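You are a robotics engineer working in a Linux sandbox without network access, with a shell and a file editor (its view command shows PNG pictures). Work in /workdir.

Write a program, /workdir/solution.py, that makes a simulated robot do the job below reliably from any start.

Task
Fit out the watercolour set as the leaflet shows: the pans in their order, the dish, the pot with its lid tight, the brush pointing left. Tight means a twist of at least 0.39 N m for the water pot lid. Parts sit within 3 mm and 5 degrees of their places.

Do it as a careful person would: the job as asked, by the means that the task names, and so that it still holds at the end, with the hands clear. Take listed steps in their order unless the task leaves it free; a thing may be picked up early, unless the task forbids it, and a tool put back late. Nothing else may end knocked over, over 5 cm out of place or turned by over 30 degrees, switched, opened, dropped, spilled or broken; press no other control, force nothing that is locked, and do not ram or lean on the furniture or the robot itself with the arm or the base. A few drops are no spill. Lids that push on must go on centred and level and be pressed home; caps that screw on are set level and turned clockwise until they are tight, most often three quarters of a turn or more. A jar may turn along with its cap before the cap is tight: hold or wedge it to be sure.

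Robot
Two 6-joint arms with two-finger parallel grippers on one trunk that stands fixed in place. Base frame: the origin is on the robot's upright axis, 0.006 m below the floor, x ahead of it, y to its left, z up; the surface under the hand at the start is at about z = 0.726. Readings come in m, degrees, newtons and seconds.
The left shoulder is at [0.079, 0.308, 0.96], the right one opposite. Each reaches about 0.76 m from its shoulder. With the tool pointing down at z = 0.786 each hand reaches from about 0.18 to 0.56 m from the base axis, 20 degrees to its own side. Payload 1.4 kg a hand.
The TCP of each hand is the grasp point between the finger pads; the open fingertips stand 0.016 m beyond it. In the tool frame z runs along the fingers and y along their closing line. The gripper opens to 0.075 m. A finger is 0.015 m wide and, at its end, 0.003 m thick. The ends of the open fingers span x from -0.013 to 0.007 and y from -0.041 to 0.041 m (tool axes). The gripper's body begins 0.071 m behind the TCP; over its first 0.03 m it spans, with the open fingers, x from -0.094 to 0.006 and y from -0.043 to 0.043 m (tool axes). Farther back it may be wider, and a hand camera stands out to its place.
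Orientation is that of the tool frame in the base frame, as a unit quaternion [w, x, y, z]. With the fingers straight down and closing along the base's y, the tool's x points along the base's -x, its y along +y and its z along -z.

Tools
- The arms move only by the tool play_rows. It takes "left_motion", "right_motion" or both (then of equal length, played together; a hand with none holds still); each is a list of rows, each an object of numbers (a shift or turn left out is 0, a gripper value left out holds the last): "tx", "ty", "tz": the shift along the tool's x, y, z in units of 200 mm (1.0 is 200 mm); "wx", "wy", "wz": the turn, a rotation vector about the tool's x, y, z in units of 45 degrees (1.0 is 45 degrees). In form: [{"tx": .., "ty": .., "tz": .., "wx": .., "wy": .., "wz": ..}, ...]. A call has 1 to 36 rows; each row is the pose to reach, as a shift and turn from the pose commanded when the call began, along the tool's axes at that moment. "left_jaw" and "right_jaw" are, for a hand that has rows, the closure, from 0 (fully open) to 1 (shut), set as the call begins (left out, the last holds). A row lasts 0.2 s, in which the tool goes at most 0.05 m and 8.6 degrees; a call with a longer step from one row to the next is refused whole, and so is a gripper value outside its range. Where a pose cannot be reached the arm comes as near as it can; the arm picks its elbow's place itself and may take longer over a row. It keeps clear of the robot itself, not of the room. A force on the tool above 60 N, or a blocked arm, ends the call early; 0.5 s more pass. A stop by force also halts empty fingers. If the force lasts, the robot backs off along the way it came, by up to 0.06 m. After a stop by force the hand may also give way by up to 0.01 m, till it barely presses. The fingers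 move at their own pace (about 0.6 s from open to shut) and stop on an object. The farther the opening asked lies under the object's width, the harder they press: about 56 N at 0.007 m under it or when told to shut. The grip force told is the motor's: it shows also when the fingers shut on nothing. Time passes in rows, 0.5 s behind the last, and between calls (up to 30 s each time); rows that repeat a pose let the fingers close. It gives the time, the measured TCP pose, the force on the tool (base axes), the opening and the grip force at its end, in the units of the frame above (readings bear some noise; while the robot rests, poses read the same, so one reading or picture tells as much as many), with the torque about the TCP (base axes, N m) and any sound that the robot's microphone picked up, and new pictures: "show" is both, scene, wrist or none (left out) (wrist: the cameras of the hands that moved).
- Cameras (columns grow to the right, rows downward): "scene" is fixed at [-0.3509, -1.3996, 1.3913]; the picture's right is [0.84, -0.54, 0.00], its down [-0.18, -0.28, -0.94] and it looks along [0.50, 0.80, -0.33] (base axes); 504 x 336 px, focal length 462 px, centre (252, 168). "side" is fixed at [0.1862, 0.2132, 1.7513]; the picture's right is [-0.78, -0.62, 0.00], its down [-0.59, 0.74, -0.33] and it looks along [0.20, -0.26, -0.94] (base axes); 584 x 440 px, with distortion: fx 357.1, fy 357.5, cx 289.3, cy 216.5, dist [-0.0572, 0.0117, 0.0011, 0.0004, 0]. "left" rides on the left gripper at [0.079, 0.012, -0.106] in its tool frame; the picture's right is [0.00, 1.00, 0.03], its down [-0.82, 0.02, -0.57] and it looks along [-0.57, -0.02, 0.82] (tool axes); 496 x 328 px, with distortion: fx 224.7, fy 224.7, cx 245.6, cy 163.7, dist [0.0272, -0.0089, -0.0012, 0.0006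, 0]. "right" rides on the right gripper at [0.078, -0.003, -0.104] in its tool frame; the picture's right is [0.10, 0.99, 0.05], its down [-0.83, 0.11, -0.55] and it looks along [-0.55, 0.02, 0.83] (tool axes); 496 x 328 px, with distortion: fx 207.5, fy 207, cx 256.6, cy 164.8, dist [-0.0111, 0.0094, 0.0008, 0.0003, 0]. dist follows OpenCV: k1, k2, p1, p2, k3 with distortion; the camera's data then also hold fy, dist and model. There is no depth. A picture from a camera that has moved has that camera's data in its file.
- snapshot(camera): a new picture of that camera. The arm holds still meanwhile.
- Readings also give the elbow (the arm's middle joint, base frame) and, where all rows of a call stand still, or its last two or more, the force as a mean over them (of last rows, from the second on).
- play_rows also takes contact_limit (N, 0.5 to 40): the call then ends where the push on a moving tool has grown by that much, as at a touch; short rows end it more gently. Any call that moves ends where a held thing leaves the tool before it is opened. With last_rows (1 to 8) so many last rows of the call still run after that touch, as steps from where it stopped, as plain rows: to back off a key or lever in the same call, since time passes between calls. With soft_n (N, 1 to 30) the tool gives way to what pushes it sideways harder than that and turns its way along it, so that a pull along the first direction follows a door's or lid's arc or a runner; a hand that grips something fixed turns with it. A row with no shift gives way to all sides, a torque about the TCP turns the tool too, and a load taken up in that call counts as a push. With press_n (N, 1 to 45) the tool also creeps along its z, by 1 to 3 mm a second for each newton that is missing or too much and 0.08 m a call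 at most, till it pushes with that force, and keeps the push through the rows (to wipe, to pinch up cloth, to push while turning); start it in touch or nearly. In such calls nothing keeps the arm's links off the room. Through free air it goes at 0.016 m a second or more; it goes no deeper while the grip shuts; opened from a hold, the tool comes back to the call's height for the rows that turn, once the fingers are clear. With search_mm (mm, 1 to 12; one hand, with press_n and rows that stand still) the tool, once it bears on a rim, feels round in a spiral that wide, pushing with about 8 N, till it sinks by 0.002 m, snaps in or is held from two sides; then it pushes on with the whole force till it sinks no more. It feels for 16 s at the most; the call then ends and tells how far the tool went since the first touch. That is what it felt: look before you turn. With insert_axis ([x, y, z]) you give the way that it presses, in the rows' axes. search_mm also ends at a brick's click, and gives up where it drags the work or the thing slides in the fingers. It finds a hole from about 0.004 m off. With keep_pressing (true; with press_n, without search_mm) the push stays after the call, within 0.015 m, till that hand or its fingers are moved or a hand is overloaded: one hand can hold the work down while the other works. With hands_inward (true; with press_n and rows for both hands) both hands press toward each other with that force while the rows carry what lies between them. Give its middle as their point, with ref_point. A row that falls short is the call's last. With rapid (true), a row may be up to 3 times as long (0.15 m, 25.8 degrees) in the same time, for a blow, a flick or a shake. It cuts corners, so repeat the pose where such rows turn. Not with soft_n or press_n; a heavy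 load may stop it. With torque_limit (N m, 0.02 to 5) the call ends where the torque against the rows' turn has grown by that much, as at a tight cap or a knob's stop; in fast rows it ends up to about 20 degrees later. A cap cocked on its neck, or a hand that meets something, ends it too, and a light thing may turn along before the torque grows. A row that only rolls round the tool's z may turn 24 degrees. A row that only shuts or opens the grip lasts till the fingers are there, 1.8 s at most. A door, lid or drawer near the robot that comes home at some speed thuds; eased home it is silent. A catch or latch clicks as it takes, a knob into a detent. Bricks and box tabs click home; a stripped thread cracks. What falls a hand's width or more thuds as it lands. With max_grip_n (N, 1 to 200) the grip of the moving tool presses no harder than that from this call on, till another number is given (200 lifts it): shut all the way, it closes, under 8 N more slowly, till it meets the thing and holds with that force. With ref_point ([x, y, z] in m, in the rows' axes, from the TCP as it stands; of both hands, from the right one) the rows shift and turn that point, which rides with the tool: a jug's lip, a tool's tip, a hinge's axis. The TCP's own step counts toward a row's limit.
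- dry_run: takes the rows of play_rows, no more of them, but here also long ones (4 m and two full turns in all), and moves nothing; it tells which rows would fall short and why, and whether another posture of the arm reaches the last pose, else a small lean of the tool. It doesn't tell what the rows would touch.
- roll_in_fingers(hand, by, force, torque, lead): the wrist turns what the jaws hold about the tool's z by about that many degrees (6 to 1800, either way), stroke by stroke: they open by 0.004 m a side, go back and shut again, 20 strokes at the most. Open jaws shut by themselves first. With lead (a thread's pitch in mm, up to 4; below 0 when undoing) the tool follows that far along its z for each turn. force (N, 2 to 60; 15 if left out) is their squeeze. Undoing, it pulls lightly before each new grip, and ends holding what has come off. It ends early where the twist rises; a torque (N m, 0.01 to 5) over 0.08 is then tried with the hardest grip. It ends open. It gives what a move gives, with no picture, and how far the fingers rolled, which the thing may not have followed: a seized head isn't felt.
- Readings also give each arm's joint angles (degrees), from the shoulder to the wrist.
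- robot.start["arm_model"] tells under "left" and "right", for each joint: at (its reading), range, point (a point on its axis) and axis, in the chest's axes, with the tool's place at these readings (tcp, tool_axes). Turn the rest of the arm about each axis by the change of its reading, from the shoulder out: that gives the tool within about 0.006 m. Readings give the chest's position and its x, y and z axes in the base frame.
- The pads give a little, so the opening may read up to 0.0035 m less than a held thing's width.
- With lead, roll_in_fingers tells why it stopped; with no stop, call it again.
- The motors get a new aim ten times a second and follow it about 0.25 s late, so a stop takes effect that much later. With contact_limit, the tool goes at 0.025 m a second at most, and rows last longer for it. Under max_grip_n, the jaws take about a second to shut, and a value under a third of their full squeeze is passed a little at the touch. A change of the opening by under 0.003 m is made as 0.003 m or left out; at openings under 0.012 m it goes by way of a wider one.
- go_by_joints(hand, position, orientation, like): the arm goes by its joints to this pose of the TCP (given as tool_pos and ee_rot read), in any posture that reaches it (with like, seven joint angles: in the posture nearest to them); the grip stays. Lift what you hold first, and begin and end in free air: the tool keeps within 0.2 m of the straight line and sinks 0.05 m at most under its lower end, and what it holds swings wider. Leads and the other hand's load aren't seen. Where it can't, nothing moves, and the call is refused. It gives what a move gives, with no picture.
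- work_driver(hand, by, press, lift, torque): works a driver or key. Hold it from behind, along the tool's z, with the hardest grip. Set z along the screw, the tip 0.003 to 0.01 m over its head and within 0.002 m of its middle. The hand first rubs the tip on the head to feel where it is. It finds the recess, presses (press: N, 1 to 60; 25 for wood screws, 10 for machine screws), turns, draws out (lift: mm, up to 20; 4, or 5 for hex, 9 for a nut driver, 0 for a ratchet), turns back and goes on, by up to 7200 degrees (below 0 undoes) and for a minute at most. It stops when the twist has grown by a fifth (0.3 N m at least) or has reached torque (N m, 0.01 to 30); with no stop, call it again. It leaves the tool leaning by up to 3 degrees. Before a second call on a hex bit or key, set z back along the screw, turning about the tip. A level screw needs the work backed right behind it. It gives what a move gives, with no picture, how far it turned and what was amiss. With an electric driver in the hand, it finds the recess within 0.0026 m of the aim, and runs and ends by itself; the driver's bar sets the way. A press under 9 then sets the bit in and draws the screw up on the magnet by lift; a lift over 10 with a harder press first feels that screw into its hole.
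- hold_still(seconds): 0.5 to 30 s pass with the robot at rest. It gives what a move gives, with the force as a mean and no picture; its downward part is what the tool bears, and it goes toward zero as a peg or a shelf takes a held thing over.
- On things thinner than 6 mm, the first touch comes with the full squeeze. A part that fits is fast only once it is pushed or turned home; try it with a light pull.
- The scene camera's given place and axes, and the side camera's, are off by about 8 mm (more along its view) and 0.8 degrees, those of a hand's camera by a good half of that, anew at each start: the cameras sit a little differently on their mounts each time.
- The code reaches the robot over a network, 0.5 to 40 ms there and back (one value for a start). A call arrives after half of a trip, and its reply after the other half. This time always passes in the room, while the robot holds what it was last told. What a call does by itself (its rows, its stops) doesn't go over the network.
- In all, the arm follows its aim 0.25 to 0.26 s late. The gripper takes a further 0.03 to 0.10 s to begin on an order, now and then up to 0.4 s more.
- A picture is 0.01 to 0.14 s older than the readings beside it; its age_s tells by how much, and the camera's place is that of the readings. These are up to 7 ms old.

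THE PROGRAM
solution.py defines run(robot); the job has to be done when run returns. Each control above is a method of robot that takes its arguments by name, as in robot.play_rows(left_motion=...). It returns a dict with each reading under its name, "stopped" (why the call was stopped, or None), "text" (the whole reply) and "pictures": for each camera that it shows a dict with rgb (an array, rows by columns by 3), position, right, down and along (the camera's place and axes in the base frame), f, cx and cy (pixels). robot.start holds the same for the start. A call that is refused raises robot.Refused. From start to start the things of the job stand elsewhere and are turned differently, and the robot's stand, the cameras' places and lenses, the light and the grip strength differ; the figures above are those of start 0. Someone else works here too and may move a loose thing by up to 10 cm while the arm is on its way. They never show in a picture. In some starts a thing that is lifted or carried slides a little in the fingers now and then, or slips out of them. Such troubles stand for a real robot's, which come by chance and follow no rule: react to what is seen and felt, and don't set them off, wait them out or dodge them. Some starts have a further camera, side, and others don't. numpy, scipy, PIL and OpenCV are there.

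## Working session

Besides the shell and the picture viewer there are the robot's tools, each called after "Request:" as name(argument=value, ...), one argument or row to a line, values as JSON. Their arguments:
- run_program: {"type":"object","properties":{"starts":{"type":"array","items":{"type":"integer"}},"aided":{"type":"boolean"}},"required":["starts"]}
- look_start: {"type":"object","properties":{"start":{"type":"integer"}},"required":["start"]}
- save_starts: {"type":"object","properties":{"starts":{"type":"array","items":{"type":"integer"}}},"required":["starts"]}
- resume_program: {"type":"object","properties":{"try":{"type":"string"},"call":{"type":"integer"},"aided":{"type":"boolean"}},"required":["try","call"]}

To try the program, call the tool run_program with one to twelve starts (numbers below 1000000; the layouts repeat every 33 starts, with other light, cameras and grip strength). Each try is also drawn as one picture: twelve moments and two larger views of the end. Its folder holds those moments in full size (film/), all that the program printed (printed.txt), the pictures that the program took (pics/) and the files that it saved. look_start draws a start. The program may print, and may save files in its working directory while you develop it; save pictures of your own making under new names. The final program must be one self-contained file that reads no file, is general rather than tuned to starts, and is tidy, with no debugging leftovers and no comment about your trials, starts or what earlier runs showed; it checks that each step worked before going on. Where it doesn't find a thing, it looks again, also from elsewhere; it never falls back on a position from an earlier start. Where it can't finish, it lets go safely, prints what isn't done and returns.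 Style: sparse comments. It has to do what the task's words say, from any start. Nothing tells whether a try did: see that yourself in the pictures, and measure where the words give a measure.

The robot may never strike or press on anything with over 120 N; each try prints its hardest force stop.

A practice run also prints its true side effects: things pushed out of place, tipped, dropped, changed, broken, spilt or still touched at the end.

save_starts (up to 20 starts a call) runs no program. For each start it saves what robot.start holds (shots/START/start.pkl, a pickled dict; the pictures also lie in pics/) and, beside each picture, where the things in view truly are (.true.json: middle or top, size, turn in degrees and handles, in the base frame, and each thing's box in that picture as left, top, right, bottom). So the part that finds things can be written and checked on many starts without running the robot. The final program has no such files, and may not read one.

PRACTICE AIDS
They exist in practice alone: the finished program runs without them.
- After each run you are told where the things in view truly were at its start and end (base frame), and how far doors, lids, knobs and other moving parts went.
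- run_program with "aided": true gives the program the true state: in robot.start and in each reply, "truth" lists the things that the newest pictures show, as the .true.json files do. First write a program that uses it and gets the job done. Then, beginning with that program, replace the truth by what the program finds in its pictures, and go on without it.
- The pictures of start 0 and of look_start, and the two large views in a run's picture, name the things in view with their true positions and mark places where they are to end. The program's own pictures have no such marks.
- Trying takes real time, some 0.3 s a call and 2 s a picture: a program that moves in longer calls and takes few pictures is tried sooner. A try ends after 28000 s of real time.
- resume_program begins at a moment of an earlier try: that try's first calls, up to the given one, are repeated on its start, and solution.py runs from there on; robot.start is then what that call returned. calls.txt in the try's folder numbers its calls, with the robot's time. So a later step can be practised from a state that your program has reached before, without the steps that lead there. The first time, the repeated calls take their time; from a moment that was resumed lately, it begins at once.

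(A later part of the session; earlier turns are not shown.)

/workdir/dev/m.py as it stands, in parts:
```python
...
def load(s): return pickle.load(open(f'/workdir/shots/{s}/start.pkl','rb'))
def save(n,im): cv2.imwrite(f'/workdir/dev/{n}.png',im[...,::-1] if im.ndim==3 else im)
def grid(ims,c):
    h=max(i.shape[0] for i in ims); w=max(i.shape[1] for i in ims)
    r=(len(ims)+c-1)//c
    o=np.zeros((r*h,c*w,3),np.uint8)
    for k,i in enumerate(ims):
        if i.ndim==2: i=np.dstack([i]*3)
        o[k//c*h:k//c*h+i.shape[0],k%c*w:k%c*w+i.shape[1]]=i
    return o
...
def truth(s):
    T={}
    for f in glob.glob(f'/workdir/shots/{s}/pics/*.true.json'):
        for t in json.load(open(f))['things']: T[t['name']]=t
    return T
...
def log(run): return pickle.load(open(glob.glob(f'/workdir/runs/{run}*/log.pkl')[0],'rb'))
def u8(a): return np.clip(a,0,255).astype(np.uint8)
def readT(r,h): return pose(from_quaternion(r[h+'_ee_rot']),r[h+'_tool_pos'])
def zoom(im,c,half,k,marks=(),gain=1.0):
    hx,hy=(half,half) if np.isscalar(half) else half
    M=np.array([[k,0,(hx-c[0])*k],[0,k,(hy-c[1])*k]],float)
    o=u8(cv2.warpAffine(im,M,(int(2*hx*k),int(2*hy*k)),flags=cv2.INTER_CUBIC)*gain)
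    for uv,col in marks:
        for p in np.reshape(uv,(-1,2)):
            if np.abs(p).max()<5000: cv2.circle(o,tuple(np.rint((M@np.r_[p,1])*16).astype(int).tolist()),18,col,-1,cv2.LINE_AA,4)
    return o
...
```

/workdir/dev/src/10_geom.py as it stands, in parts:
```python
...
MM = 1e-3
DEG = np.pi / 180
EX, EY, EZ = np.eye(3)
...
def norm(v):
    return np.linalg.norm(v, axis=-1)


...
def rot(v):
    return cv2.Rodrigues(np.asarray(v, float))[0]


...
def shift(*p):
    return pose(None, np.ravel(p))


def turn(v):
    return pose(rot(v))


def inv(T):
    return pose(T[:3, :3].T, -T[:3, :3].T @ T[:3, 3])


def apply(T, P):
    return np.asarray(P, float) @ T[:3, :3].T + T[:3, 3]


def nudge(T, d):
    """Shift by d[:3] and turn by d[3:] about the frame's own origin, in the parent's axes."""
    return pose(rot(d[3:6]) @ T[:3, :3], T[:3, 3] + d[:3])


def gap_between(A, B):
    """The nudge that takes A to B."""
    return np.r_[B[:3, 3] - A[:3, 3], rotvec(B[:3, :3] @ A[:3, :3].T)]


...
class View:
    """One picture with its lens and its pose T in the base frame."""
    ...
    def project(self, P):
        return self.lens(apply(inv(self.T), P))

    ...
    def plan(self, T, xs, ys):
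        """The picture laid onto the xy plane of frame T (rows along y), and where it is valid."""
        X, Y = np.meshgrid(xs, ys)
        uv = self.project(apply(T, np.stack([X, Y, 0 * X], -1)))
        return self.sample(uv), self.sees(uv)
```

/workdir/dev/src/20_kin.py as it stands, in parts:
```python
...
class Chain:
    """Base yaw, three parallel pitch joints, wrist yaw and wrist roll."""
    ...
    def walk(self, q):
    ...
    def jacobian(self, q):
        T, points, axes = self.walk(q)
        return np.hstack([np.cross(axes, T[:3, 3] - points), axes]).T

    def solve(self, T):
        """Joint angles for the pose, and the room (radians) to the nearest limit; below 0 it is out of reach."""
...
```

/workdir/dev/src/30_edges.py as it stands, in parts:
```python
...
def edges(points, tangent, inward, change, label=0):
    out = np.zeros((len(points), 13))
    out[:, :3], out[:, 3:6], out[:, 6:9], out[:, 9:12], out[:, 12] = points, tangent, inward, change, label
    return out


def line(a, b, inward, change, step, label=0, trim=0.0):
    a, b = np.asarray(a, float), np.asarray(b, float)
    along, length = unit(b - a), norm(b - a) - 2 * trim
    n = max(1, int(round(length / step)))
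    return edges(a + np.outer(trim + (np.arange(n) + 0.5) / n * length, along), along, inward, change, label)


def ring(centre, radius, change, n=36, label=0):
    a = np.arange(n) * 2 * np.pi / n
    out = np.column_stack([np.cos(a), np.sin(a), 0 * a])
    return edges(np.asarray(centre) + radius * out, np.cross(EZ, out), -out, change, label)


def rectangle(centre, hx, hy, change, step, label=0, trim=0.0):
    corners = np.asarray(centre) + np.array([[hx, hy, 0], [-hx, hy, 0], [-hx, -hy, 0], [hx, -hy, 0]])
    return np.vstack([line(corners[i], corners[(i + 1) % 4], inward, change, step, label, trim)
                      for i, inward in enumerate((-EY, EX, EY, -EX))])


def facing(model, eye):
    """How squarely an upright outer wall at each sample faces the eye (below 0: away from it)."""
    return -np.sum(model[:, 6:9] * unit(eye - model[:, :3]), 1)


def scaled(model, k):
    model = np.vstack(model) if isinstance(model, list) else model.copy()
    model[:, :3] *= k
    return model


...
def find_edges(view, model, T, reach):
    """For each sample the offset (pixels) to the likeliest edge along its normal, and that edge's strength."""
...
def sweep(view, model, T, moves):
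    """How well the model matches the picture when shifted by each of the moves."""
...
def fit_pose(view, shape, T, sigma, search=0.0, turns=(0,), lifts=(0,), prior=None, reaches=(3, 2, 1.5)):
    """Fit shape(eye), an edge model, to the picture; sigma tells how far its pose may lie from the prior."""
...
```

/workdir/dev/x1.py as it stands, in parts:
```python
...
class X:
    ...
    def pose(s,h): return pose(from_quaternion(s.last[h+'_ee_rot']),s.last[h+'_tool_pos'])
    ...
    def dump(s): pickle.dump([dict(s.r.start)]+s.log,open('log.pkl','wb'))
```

View /workdir/dev/a.png

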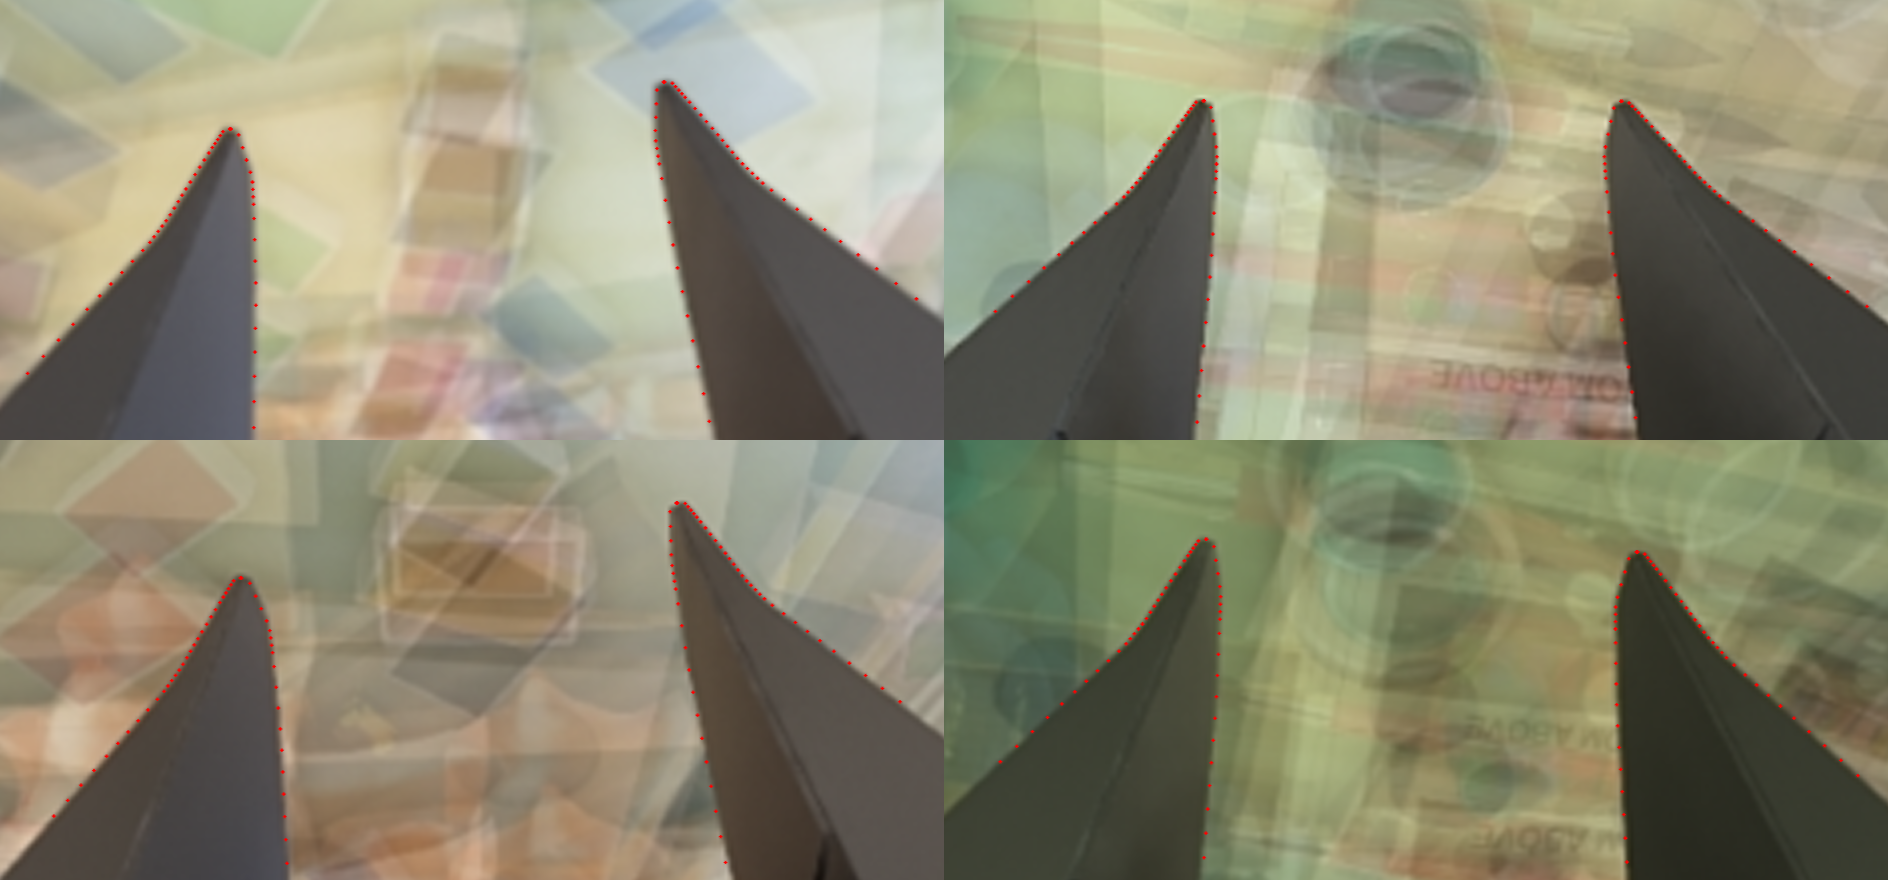

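```bash
cd /workdir/dev; cat > src/40_shapes.py <<'E'
# ---------------------------------------------------------------- shapes (mm, at scale 1)

FINGER_OUTER = np.array([[6.3, 2.3, 16], [6.4, 3.4, 10], [6.7, 5.07, 0], [6.85, 6.23, -8], [7, 7.75, -14],
                         [7.2, 12.24, -25], [7.5, 17.33, -38], [7.7, 21, -48], [7.7, 22, -64]])
FINGER_INNER = np.array([[6.3, 0, 16], [-5.4, 0, 16], [-9.4, 0, 12], [-19.6, 0, 0], [-28.2, 0, -14],
                         [-37.4, 0, -28], [-60, 0, -45], [-95, 0, -52]])

HOLDER_X, HOLDER_Y, HOLDER_Z = 135.0, 84.8, 21.5
POCKET_PITCH, POCKET_X, POCKET_Y, POCKET_ROW = 31.7, 14.2, 21.8, 51.7
DISH_SEAT, DISH_SEAT_R = (-54.0, -15.0), 26.6
POT_SEAT, POT_SEAT_R = (53.0, -15.0), 22.0


def finger_outlines(gap):
    for side in (-1, 1):
        yield side, *[(part + [0, gap / 2 / MM, 0]) * [1, side, 1] for part in (FINGER_OUTER, FINGER_INNER)]


def finger_shape(gap):
    parts = []
    for side, outer, inner in finger_outlines(gap):
        parts += [line(outer[i], outer[i + 1], -side * EY, DARKER, norm(outer[i] - outer[i + 1]) / 5) for i in range(6)]
        parts += [line(inner[i], inner[i + 1], side * EY, DARKER, norm(inner[i] - inner[i + 1]) / 4) for i in range(5)]
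        parts.append(edges([(outer[0] + inner[0]) / 2] * 4, EY, -EZ, DARKER))
    return scaled(parts, MM)


def blank(view, points, margin=2):
    """Mark the part of the picture that these points cover as hidden."""
    hull = cv2.convexHull(np.rint(view.project(points)).astype(np.int32))
    cv2.fillConvexPoly(view.free, hull, 0)
    cv2.polylines(view.free, [hull], True, 0, 2 * margin)


def blank_gripper(view, tool, gap):
    for _, outer, inner in finger_outlines(gap):
        blank(view, apply(tool, np.vstack([outer[:5], inner]) * MM))
        blank(view, apply(tool, np.vstack([outer[4:], inner[4:]]) * MM))
    wide = gap / 2 / MM + 26
    blank(view, apply(tool, np.array(list(itertools.product((-90, 8), (-wide, wide), (-61, -95)))) * MM))


def pocket_middle(i):
    return np.array([(i - 3.5) * POCKET_PITCH, POCKET_ROW, 0])


def holder_shape(eye, k):
    """The holder's frame lies in its top face, with the pockets toward +y and the dish toward -x."""
    top = rectangle((0, 0, 0), HOLDER_X, HOLDER_Y, ANY, 5, 20, 3)
    wall = facing(top, eye / k)
    foot = top[wall > 0.03]
    foot[:, 2], foot[:, 9:12], foot[:, 12] = -HOLDER_Z, DARKER, 21
    top[wall > 0, 9:12] = LIGHTER
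    parts = [top[(wall < -0.02) | (wall > 0.25)], foot]
    parts += [rectangle(pocket_middle(i), POCKET_X, POCKET_Y, DARKER, 5, i, 3) for i in range(8)]
    parts += [ring((*DISH_SEAT, 0), DISH_SEAT_R, DARKER, 36, 8), ring((*POT_SEAT, 0), POT_SEAT_R, DARKER, 36, 9)]
    return scaled(parts, k)
E
cat >> m.py <<'E'
U=np.array([MM]*3+[DEG]*3)
def calviews(run):
    L=log(run); out=[]
    for h in('left','right'):
        rs=[r for r in L[1:] if r['hand']==h]
        op=[r for r in rs if r[h+'_finger_gap']>0.074]
        pic=dict(op[0]['pictures'][h]); pic['rgb']=u8(np.mean([r['pictures'][h]['rgb'] for r in op if r['tag']!='holder'],0))
        v=View(pic); v.T=inv(readT(op[0],h))@v.T; g=op[0][h+'_finger_gap']
        mv=np.array(list(itertools.product(*[np.arange(-10,11)*MM]*3)))
        T=shift(mv[sweep(v,finger_shape(g),np.eye(4),mv).argmax()])
        f=fit_pose(v,lambda e:finger_shape(g),T,U*[4,4,4,.3,.3,.3]); M=inv(f.T)@v.T
        for r in rs:
            u=View(r['pictures'][h]); u.tool=readT(r,h); u.T=u.tool@M; u.M=M; u.r=r; u.hand=h; u.tag=r['tag']; u.gap=r[h+'_finger_gap']
            blank_gripper(u,u.tool,u.gap); out.append(u)
    return L[0],out
def scale_of(s): return truth(s)['watercolour work board']['size'][0]/0.675
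E
cat > holderfit.py <<'E'
import m
from m import *
A=[]
for s in(3,5,8,9):
    st,vs=calviews('005_start%d'%s); t=truth(s)['walnut paint holder']; k=scale_of(s)*MM
    H=pose(rot(EZ*t['yaw']*DEG),[*t['centre'][:2],t['foot_top_z'][0]+21.5*k])
    for v in vs:
        if v.tag!='holder': continue
        f=fit_pose(v,lambda e:holder_shape(e,k),H,U*[15,15,15,5,5,5],search=0.025,turns=np.arange(-8,9,2)*DEG,lifts=(-0.012,-0.006,0,0.006,0.012),reaches=(6,5,4,3,3,2,1.5))
        v.slopes=None; A.append([s,v,k,H,f])
pickle.dump(A,open('hf.pkl','wb'))
for s in (3,5,8,9):
    for h in('left','right'): print(s,h,np.array([a[4].support for a in A if a[0]==s and a[1].hand==h]).round(2))
E
time python3 holderfit.py; cat > hf2.py <<'E'
import m
from m import *
A=[a for a in pickle.load(open('hf.pkl','rb')) if a[4].support>0.6]
def setp(p):
    m.HOLDER_Y,m.HOLDER_Z,m.POCKET_PITCH,m.POCKET_X,m.POCKET_Y,m.POCKET_ROW=p[:6]; m.DISH_SEAT=p[6:8]; m.DISH_SEAT_R=p[8]; m.POT_SEAT=p[9:11]; m.POT_SEAT_R=p[11]
p=np.array([84.8,21.5,31.7,14.2,21.8,51.7,-54,-15,26.6,53,-15,22])
for it in range(4):
    N=np.zeros((12,12)); b=np.zeros(12); es=[]
    for a in A:
        s,v,k,H,f=a; setp(p)
        f=a[4]=fit_pose(v,lambda e:holder_shape(e,k),f.T,U*[15,15,15,5,5,5],reaches=(2,1.5))
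        eye=apply(inv(f.T),v.T[:3,3]); md=holder_shape(eye,k)
        uv,n,o,st,seen=find_edges(v,md,f.T,2); w=np.minimum(st/0.07,1)/(1+(o/0.6)**2)
        J=[]
        for i in range(12):
            setp(p+np.eye(12)[i]*1e-4); m2=holder_shape(eye,k)
            J.append(np.sum((v.project(apply(f.T,m2[:,:3]))-uv)*n,1)/1e-4 if len(m2)==len(md) else 0*o)
        J=np.array(J).T; K=np.array([np.sum((v.project(apply(nudge(f.T,e*1e-5),md[:,:3]))-uv)*n,1) for e in np.eye(6)]).T
        sw=np.sqrt(w)[:,None]; Q=np.linalg.qr(K*sw)[0]; J=J*sw; J-=Q@(Q.T@J)
        N+=J.T@J; b+=J.T@(o*sw[:,0]); es.append(f.support)
    p=p+np.linalg.solve(N,b); print(p,np.mean(es))
pickle.dump(A,open('hf2.pkl','wb'))
for s,v,k,H,f in A:
    if s in(3,): 
        T=H@inv(f.T)@v.tool
        print(s,v.hand[0],(gap_between(v.tool,T)/U).round(1),np.array(v.r[v.hand+'_joint angles']).round(),round(f.support,2))
E
python3 hf2.py | tr -s ' '
```

```text
3 left [0.36 0.31 0.27 0.42 0.24 0.33 0.2  0.19 0.44 0.2  0.43 0.19 0.21 0.32 0.34 0.34 0.32 0.3 ]
3 right [0.88 0.82 1.   0.94 0.93 0.85 0.82 0.74 0.84 0.95 0.85 0.87 0.83 0.85 0.94 0.92 0.88 0.83]
5 left [0.83 0.92 0.83 0.81 0.79 0.69 0.84 0.84 0.8  0.87 0.88 0.97 0.96 0.95 0.8  0.96 0.78 0.9 ]
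5 right [0.82 0.85 0.81 0.94 0.96 0.8  0.99 0.93 0.96 0.88 0.99 0.94 0.87 0.89 0.79 0.77 0.9 ]
8 left [0.92 0.92 0.99 0.98 0.54 0.78 0.76 0.46 0.91 0.85 0.9  0.88 0.9  0.89 0.83 0.91 0.77 0.83]
8 right [0.93 0.86 0.89 0.91 0.92 0.86 0.82 0.77 0.77 0.84 0.86 0.82 0.84 0.86 0.92 0.93 0.86 0.83]
9 left [0.75 0.75 0.65 0.89 0.79 0.69 0.69 0.7  0.7  0.77 0.8  0.92 0.94 0.8  0.74 0.83 0.7  0.81]
9 right [0.69 0.6  1.   0.89 0.84 0.96 0.92 0.66 0.78 0.88 0.95 0.76 0.77 0.73 0.8  0.74 0.75 0.84]
[ 84.727 20.634 31.796 14.035 21.72 50.806 -53.36 -16.469 26.617 53.018 -16.513 21.804] 0.8474537241759903
[ 84.7 20.303 31.845 14.008 21.697 50.339 -53.177 -17.133 26.674 53.076 -17.138 21.787] 0.9420090498305098
[ 84.721 20.456 31.863 14.005 21.71 50.201 -53.138 -17.336 26.689 53.099 -17.334 21.789] 0.9488726963882974
[ 84.73 20.586 31.868 14.005 21.72 50.156 -53.133 -17.395 26.692 53.103 -17.399 21.791] 0.9507712126287237
3 r [-2.3 2.6 6. 1.1 -2.4 -0.6] [25. 52. 0. 74. 39. 89. 84.] 0.8
3 r [-1.1 4.6 3.4 1.1 -2.3 -1. ] [ 22. 32. 0. 106. 42. 90. 74.] 1.0
3 r [-1.8 2.3 5.6 1.4 -1.9 -0.9] [28. 54. 0. 46. 68. 89. 65.] 0.94
3 r [-1.7 3.9 2.1 1.1 -2.4 -0.9] [22. 34. 0. 83. 64. 90. 54.] 1.0
3 r [-2.5 2.9 5.3 0.9 -2.5 -0.9] [20. 43. 0. 67. 56. 89. 45.] 1.0
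3 r [-1.7 6.2 2.1 1.5 -2. -1.1] [38. 43. 0. 88. 49. 90. 34.] 0.97
3 r [-1. 5. 1. 1.5 -2.2 -1.2] [33. 39. 0. 86. 54. 90. 25.] 0.91
3 r [-1.6 0. 4.3 1.1 -2.4 -1.1] [20. 60. 0. 53. 52. 90. 15.] 0.99
3 r [-1.4 3.8 1.5 1.2 -2.3 -1.3] [27. 40. 0. 94. 46. 90. 6.] 0.86
3 r [-1.8 4.6 2.7 1.3 -2.5 -0.8] [23. 59. 0. 37. 77. 90. -4.] 1.0
3 r [-4.8 6.3 2.1 1.5 -1.6 -0.7] [ 41. 30. 0. 88. 49. 90. -14.] 0.99
3 r [-2. 1.6 4.6 1.6 -2.2 -1. ] [ 29. 53. 0. 48. 62. 90. -23.] 0.97
3 r [-3.3 6.4 0.3 1.5 -1.9 -0.8] [ 39. 50. 0. 67. 63. 90. -33.] 0.99
3 r [-2.6 1.2 4.5 1.4 -2.1 -1. ] [ 30. 64. 0. 39. 62. 91. -43.] 0.99
3 r [-3.1 3. 3.3 1.3 -2.1 -1.1] [ 28. 56. 0. 45. 69. 91. -53.] 0.97
3 r [-2.8 4.4 1.9 1.4 -1.9 -1.1] [ 35. 41. 0. 92. 49. 90. -62.] 0.86
3 r [-3.9 4.8 4.7 1.7 -1.6 -1.1] [ 40. 25. 0. 121. 22. 91. -71.] 0.88
3 r [-2. 3.6 3.3 1.5 -2. -1.2] [ 32. 48. 0. 58. 73. 90. -84.] 0.99
real	1m9.593s
user	1m8.271s
sys	0m5.307s
```

```bash
cd /workdir/dev; python3 - <<'E'
import re
p='/workdir/dev/src/40_shapes.py'; s=open(p).read()
s=s.replace("135.0, 84.8, 21.5","135.0, 84.75, 21.0").replace("31.7, 14.2, 21.8, 51.7","31.87, 14.0, 21.72, 50.15").replace("(-54.0, -15.0), 26.6","(-53.1, -17.4), 26.7").replace("(53.0, -15.0), 22.0","(53.1, -17.4), 21.8")
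open(p,'w').write(s)
E
python3 -c "
from m import *
A=pickle.load(open('hf.pkl','rb'))
o=[]
for s,v,k,H,f in A[0:18:6]:
    md=holder_shape(apply(inv(H),v.T[:3,3]),k)
    o.append(zoom(v.rgb*(0.6+0.4*v.free[...,None]),(248,164),(248,164),1.3,[(v.project(apply(H,md[:,:3])),(255,255,0)),(v.project(apply(f.T,md[:,:3])),(0,255,255))]))
save('a',grid(o,3))
"
```

```text
(no output)
```

View /workdir/dev/a.png

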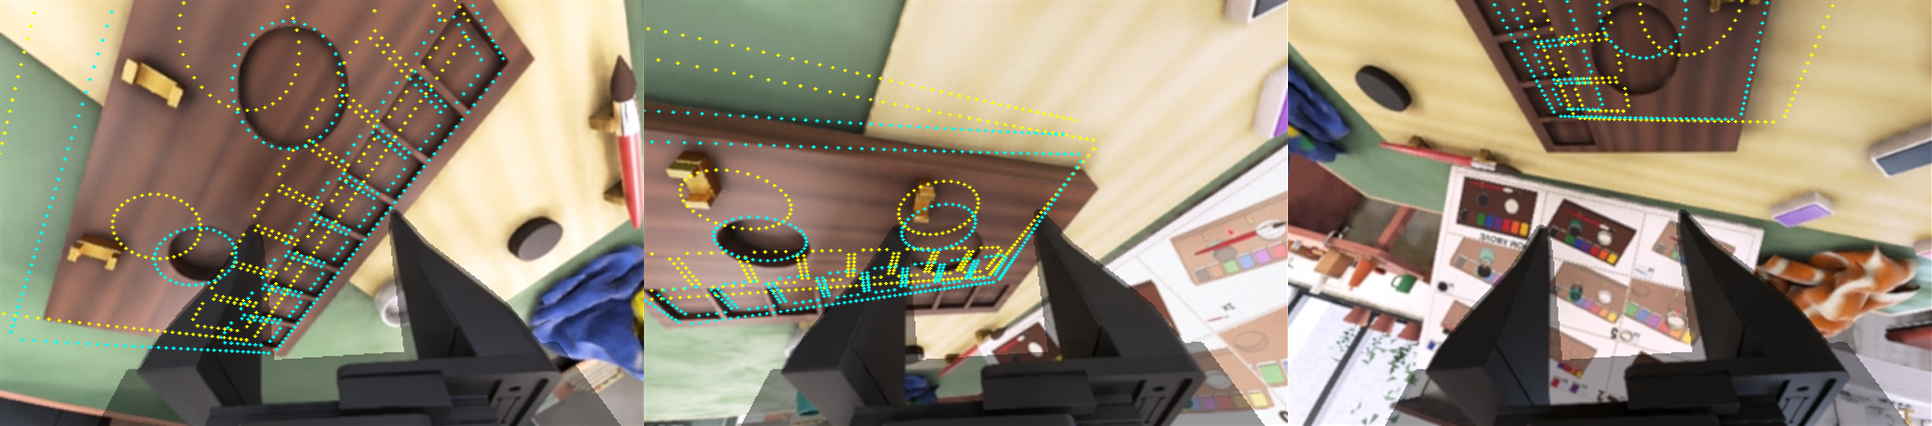

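```bash
cd /workdir/dev; sed -i 's/(-wide, wide), (-61, -95)/(-wide, wide), (-63, -95)/' src/40_shapes.py; cat > src/50_detect.py <<'E'
# ---------------------------------------------------------------- finding things

def redness(image):
    return np.log((image[..., 0] + 8) / (image[..., 1] + 8))


def refine_holder(view, T, k):
    """Pull the outline onto the picture from far off, then try the inner edges both ways round."""
    def outline(eye):
        model = holder_shape(eye, k)
        model = model[(model[:, 12] == 21) | (model[:, 12] == 20) & ~model[:, 9:12].any(1)]
        model[:, 9:12] = (0.55, -1.0, 0.0)
        return model

    loose = np.r_[[30 * MM] * 3, [5 * DEG] * 3]
    T = fit_pose(view, outline, T, loose / 4, reaches=(14, 10, 7, 5)).T
    fits = [fit_pose(view, lambda eye: holder_shape(eye, k), T @ turn(EZ * a), loose, search=8 * MM,
                     reaches=(4, 3, 3, 2, 1.5)) for a in (0, np.pi)]
    return max(fits, key=lambda fit: fit.support)


def whole_holder(fit):
    """Both round seats have to agree, or the fit could be a pocket off."""
    if fit.support < 0.68 or fit.count < 150:
        return False
    model, _, _, error, trust = fit.data
    return all(np.sum((model[:, 12] == seat) & (np.abs(error) < 0.9) & (trust > 0.3)) >= 12 for seat in (8, 9))


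def find_holder(view, z, k):
    cell = 6 * MM
    xs, ys = np.arange(0.05, 0.85, cell), np.arange(-0.55, 0.55, cell)
    image, valid = view.plan(shift(0, 0, z), xs, ys)
    if valid.sum() < 500:
        return None
    red, light = redness(image), image.mean(2)
    pale = np.median(red[valid & (light >= np.percentile(light[valid], 92))])
    brown = (np.clip((red - np.clip(pale, -0.05, 0.12) - 0.11) / 0.08, -1, 1) * valid).astype(np.float32)
    X, Y = np.meshgrid(*[np.arange(-32, 33) * cell] * 2)
    found = []
    for a in np.arange(0, 180, 5) * DEG:
        out = np.maximum(np.abs(X * np.cos(a) + Y * np.sin(a)) - HOLDER_X * k,
                         np.abs(Y * np.cos(a) - X * np.sin(a)) - HOLDER_Y * k)
        kernel = (out < 0) - 1.0 * ((out > 8 * MM) & (out < 32 * MM))
        score = cv2.filter2D(brown, -1, kernel.astype(np.float32), borderType=cv2.BORDER_CONSTANT)
        i, j = np.unravel_index(score.argmax(), score.shape)
        found.append((score[i, j] / np.abs(kernel).sum(), pose(rot(EZ * a), (xs[j], ys[i], z))))
    for score, T in sorted(found, key=lambda f: -f[0])[:3]:
        if score > 0.25:
            fit = refine_holder(view, T, k)
            if whole_holder(fit):
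                return fit
    return None
E
cat > holderfit.py <<'E'
import m
from m import *
A=[]
for s in(3,5,8,9):
    st,vs=calviews('005_start%d'%s); t=truth(s)['walnut paint holder']; k=scale_of(s)*MM
    H=pose(rot(EZ*t['yaw']*DEG),[*t['centre'][:2],t['foot_top_z'][0]+21*k])
    for h in('left','right'):
        u=[v for v in vs if v.tag=='holder' and v.hand==h]
        fs=[find_holder(v,0.75,k) for v in u]
        print(s,h,[round(float(f.support),2) if f else 0 for f in fs])
        d=np.median([gap_between(H,f.T) for f in fs if f],0)
        for v,f in zip(u,fs):
            f=f or fit_pose(v,lambda e:holder_shape(e,k),nudge(H,d),U*[15,15,15,5,5,5],search=0.012,reaches=(5,4,3,3,2,1.5))
            v.slopes=None
            if f.support>0.7: A.append([s,v,k,H,f])
print(len(A))
pickle.dump(A,open('hf.pkl','wb'))
E
time python3 holderfit.py
cat > errmodel.py <<'E'
from m import *
A=pickle.load(open('hf.pkl','rb'))
for s in(3,5,8,9):
    st=load(s); chest=pose(np.array(st['chest axes']).T,st['chest position'])
    for h in('left','right'):
        c=Chain(st['arm_model'][h],chest)
        D=[(c.solve(v.tool)[0],H@inv(f.T)@v.tool,v) for s_,v,k,H,f in A if s_==s and v.hand==h]
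        E=np.array([gap_between(v.tool,T)/U for q,T,v in D])
        print(s,h,'mean',E.mean(0).round(1),'sd',E.std(0).round(2))
        W=np.array([1,1,1,.25,.25,.25])
        def fit(n,name,mod):
            res=lambda x:np.array([gap_between(mod(x,q,v),T)/U for q,T,v in D])
            r=least_squares(lambda x:np.r_[(res(x)/W).ravel(),x/10],np.zeros(n))
            print('   ',name,r.x.round(1),np.sqrt((res(r.x)**2).mean(0)).round(2))
        fit(6,'q',lambda x,q,v:c.walk(q+x*DEG)[0])
        fit(9,'q+b',lambda x,q,v:shift(x[6:9]*MM)@c.walk(q+x[:6]*DEG)[0])
        fit(9,'q+t',lambda x,q,v:c.walk(q+x[:6]*DEG)[0]@shift(x[6:9]*MM))
E
python3 errmodel.py | tr -s ' '
```

```text
3 left [0.98, 0.89, 0.88, 0.95, 0.95, 0.84, 0, 0, 1.0, 0, 0.86, 0.93, 0, 0, 0.99, 0.98, 0, 0.98]
3 right [0.77, 1.0, 0.94, 1.0, 0, 0.97, 0.9, 0, 0.86, 1.0, 0.99, 0.97, 0.99, 0.99, 0.96, 0.86, 0, 0.99]
5 left [0.9, 0, 0, 0.97, 0.99, 0.98, 0.89, 0.98, 0, 0, 1.0, 0, 0.99, 0, 0.95, 0.99, 0, 0]
5 right [0, 0, 0.94, 0, 0, 0.95, 0.98, 0, 0, 0.94, 0, 0.99, 0, 0, 0, 0, 1.0]
8 left [0, 1.0, 0.92, 0, 0.98, 0.92, 0.97, 0, 0, 0, 0, 1.0, 0, 0, 0.99, 0.99, 0, 0.99]
8 right [0.76, 1.0, 0.91, 0.99, 0, 0.93, 0.89, 0, 0.86, 0.99, 0.97, 0.99, 0.98, 0, 0.95, 0.87, 0.9, 1.0]
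9 left [0.96, 0, 0, 0, 0, 0, 0, 0, 0, 0, 0, 0, 0, 0, 0, 0, 0, 0]
9 right [0, 0, 0, 0.98, 0, 0, 0, 0.85, 0, 0.98, 0, 0.98, 0, 0, 0.93, 0, 0, 0.96]
142
3 left mean [ -1.5 21.2 -13.2 4.6 4. -1.3] sd [5.03 2.65 4.91 0.43 0.46 0.25]
 q [-1.4 3.7 -5.2 7.5 -0.2 -2.6] [3.6 3.77 1.15 0.26 0.38 0.32]
 q+b [ 0.8 2.2 -1.3 5.2 0.2 -0.6 17.6 11.4 4.3] [3.71 1.57 1.01 0.13 0.27 0.29]
 q+t [-1.5 3.7 -5. 7.3 -0.2 -2.8 -0.1 -1.3 -0.9] [3.56 3.68 1.07 0.28 0.4 0.32]
3 right mean [-2.3 3.9 2.9 1.3 -2.1 -1. ] sd [0.97 1.71 1.75 0.2 0.26 0.17]
 q [ 0.5 -2.2 3.2 -3.2 0. 1.4] [2.18 3.11 1.26 0.18 0.3 0.16]
 q+b [ -0.5 -0.2 -0. -2.3 -0.1 0.5 -12.7 2.1 1.2] [0.72 1.09 0.72 0.14 0.14 0.16]
 q+t [ 0.4 -1.9 3.1 -3.5 0. 1.4 1. 0.1 -1.9] [2.11 3.15 1.05 0.17 0.28 0.16]
5 left mean [-0. 5.1 -0.8 1.3 2.3 -2.5] sd [2.11 1.9 1.92 0.55 0.45 0.26]
 q [-0.4 1.8 -3.1 3.7 -0. -3. ] [2.58 1.65 1.44 0.28 0.42 0.27]
 q+b [ 0.1 0.3 0.9 1.5 -0. -2.4 10.7 0.3 4.9] [0.96 0.81 0.98 0.29 0.4 0.26]
 q+t [-0.4 2.8 -2.9 2.7 -0. -2.9 0.4 0.5 -8.3] [1.57 1.6 1.74 0.27 0.4 0.26]
5 right mean [-1.7 -3.1 -3. -0.5 0.5 -0.9] sd [1.51 1.8 1.86 0.29 0.52 0.3 ]
 q [-0. -0.1 0.7 0.2 0.3 0.9] [1.62 1.71 1.46 0.33 0.47 0.29]
 q+b [ 0.4 -0.6 0.8 0.5 0.5 1.3 3.8 -2.3 -3.5] [1.31 1.82 1.42 0.37 0.44 0.29]
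 q+t [-0.1 1.6 -0.9 0.1 0.3 0.8 0.2 0.8 -8.6] [1.24 1.2 1.22 0.32 0.48 0.29]
8 left mean [ 1.7 11. -6.6 0.9 2.5 1.8] sd [1.03 1.25 1.81 0.46 0.34 0.38]
 q [-1.2 0.7 -0.4 2. -1. 1.2] [1.21 0.85 0.92 0.18 0.21 0.18]
 q+b [-0.3 1. -0.9 2.1 -0.8 2. 5.9 5.7 0.2] [0.82 0.62 0.91 0.14 0.16 0.17]
 q+t [-1.2 0.4 -0.2 2. -1.1 1.2 -0.2 -0.8 1.4] [1.2 0.65 0.77 0.18 0.21 0.17]
8 right mean [ 0. 1.7 3.2 -1.3 -2.6 0.8] sd [1.22 1.03 1.56 0.31 0.26 0.24]
 q [ 1.2 -1.6 1.8 -1.9 2.2 0.1] [0.84 1.76 1.23 0.14 0.23 0.13]
 q+b [ 0.4 -0.6 0.9 -2.2 2.2 -0.6 -6.5 3.4 3.4] [0.63 0.93 0.5 0.13 0.21 0.13]
 q+t [ 1.2 -1.3 1.7 -2.3 2.3 0.1 1.1 -0.1 -2.4] [0.72 1.75 0.9 0.14 0.23 0.13]
9 left mean [ 0.3 4.6 -4.5 3.4 -0.8 0.5] sd [1.22 1.03 2.75 0.22 0.44 0.42]
 q [ 0.6 1.5 -2.3 2.5 3.2 -0.5] [1.33 0.84 1.62 0.26 0.38 0.3 ]
 q+b [ 1. 1.5 -2. 2.2 3.4 -0.1 2.9 3. 1.2] [1.14 0.89 1.61 0.28 0.36 0.3 ]
 q+t [ 0.5 2.3 -3.3 2.6 3.2 -0.6 0.3 -0.9 -3.2] [1.21 0.77 1.48 0.25 0.39 0.3 ]
9 right mean [-0.6 -1.9 0.4 -1.5 0.1 0.7] sd [1.57 1.34 1.3 0.31 0.2 0.24]
 q [ 0.2 0.3 -0.7 1. 1.1 -0.8] [1.32 1.46 1.05 0.27 0.25 0.21]
 q+b [-0.3 0.4 0.4 -0.1 1.1 -1.4 -1.4 5.1 5.7] [0.93 1.21 0.95 0.19 0.27 0.2 ]
 q+t [ 0.2 0.8 -0.7 0.5 1.1 -0.8 0.5 -0.3 -4.5] [1.17 1.23 0.89 0.27 0.25 0.21]
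real	0m22.026s
user	0m21.612s
sys	0m0.616s
```

```bash
cd /workdir/dev; cat > errmodel.py <<'E'
from m import *
from scipy.optimize import minimize
A=pickle.load(open('hf.pkl','rb'))
sets=[]
def skew(v): return np.cross(np.eye(3),v)
for s in(3,5,8,9):
    st=load(s); chest=pose(np.array(st['chest axes']).T,st['chest position'])
    for h in('left','right'):
        c=Chain(st['arm_model'][h],chest); F={}; Y=[]
        for s_,v,k,H,f in A:
            if s_!=s or v.hand!=h: continue
            q=c.solve(v.tool)[0]; J=c.jacobian(q); R=v.tool[:3,:3]; p=v.tool[:3,3]
            Y.append(gap_between(v.tool,H@inv(f.T)@v.tool)/U)
            dq=(c.solve(v.r['cmd'][h])[0]-q)/DEG
            Z=np.zeros((3,3)); x=(p-[0.4,np.sign(c.base[1])*0.15,0.8])/0.1
            JU=J*DEG/U[:,None]; Jr=JU.copy(); Jr[:3]=0
            pts=c.walk(q)[1]; lev=np.array([norm((pts[4]-pts[i])[:2]) for i in(1,2,3)])
            feats=dict(q=JU,qr=Jr,b=np.vstack([np.eye(3),Z]),br=np.vstack([Z,np.eye(3)]),t=np.vstack([R,Z]),tr=np.vstack([Z,R]),
              lin=np.vstack([np.kron(np.eye(3),x),np.zeros((3,9))]),quad=np.vstack([np.kron(np.eye(3),np.outer(x,x).ravel()),np.zeros((3,27))]),
              back=JU*np.tanh(dq/0.3),sag=JU[:,1:4]*lev/0.3,scale=np.r_[(v.T[:3,3]-H[:3,3])*10,0,0,0][:,None])
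            for n,m_ in feats.items(): F.setdefault(n,[]).append(m_)
        from scipy.linalg import block_diag
        K={n:np.vstack(m_)@np.vstack(m_).T for n,m_ in F.items()}
        for j in range(6): K['n%d'%j]=block_diag(*[np.outer(J[:,j],J[:,j]) for J in F['q']])
        K['np']=np.diag(np.tile([1.,1,1,0,0,0],len(Y))); K['nr']=np.eye(6*len(Y))-K['np']
        sets.append((K,np.ravel(Y)))
names=list(K)
def nll(x):
    t=0
    for K,y in sets:
        C=sum(np.exp(2*a)*K[n] for a,n in zip(x,names)); L=np.linalg.cholesky(C); t+=np.log(np.diag(L)).sum()+0.5*np.sum(np.linalg.solve(L,y)**2)
    return t
r=minimize(nll,np.zeros(len(names))-1,method='L-BFGS-B',bounds=[(-4,3)]*len(names))
print({n:round(float(np.exp(a)),2) for n,a in zip(names,r.x)})
for K,y in sets:
    Ci=np.linalg.inv(sum(np.exp(2*a)*K[n] for a,n in zip(r.x,names))); al=Ci@y
    e=np.array([np.linalg.solve(Ci[i:i+6,i:i+6],al[i:i+6]) for i in range(0,len(y),6)]); print(np.sqrt((e**2).mean(0)).round(2))
E
python3 errmodel.py
```

```text
{'q': 1.41, 'qr': 0.04, 'b': 6.05, 'br': 0.5, 't': 0.02, 'tr': 0.17, 'lin': 0.78, 'quad': 0.02, 'back': 0.1, 'sag': 2.32, 'scale': 0.26, 'n0': 0.15, 'n1': 0.05, 'n2': 0.02, 'n3': 0.15, 'n4': 0.06, 'n5': 0.06, 'np': 0.6, 'nr': 0.12}
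[3.34 1.86 0.52 0.12 0.21 0.22]
[0.73 1.11 0.54 0.14 0.16 0.17]
[0.74 0.83 0.79 0.14 0.25 0.27]
[1.3  1.56 1.3  0.28 0.3  0.26]
[0.89 0.7  0.92 0.13 0.13 0.14]
[0.61 0.88 0.54 0.17 0.21 0.15]
[1.64 1.29 1.15 0.19 0.28 0.27]
[0.63 1.24 0.65 0.12 0.16 0.22]
```

```bash
cd /workdir/dev; cat > t.py <<'E'
from m import *
o=[]
for s in (3,8,9):
    st,vs=calviews('005_start%d'%s); T=truth(s)
    for n in ('mixing dish','water pot','water pot lid','yellow paint pan','brown paint pan'):
        v=[v for v in vs if v.tag==n][-1]
        o.append(zoom(v.rgb,v.project(np.array(T[n]['centre'])),(44,40),4.4,[],1.0 if 'lid' not in n else 1.5))
save('a',grid(o,5))
o=[]
for s in (3,8):
    st,vs=calviews('005_start%d'%s); T=truth(s); n='red paint brush'
    v=[v for v in vs if v.tag==n][-1]
    o.append(zoom(v.rgb,v.project(np.array(T[n]['centre'])),(150,45),5))
save('b',grid(o,1))
E
python3 t.py
```

```text
(no output)
```

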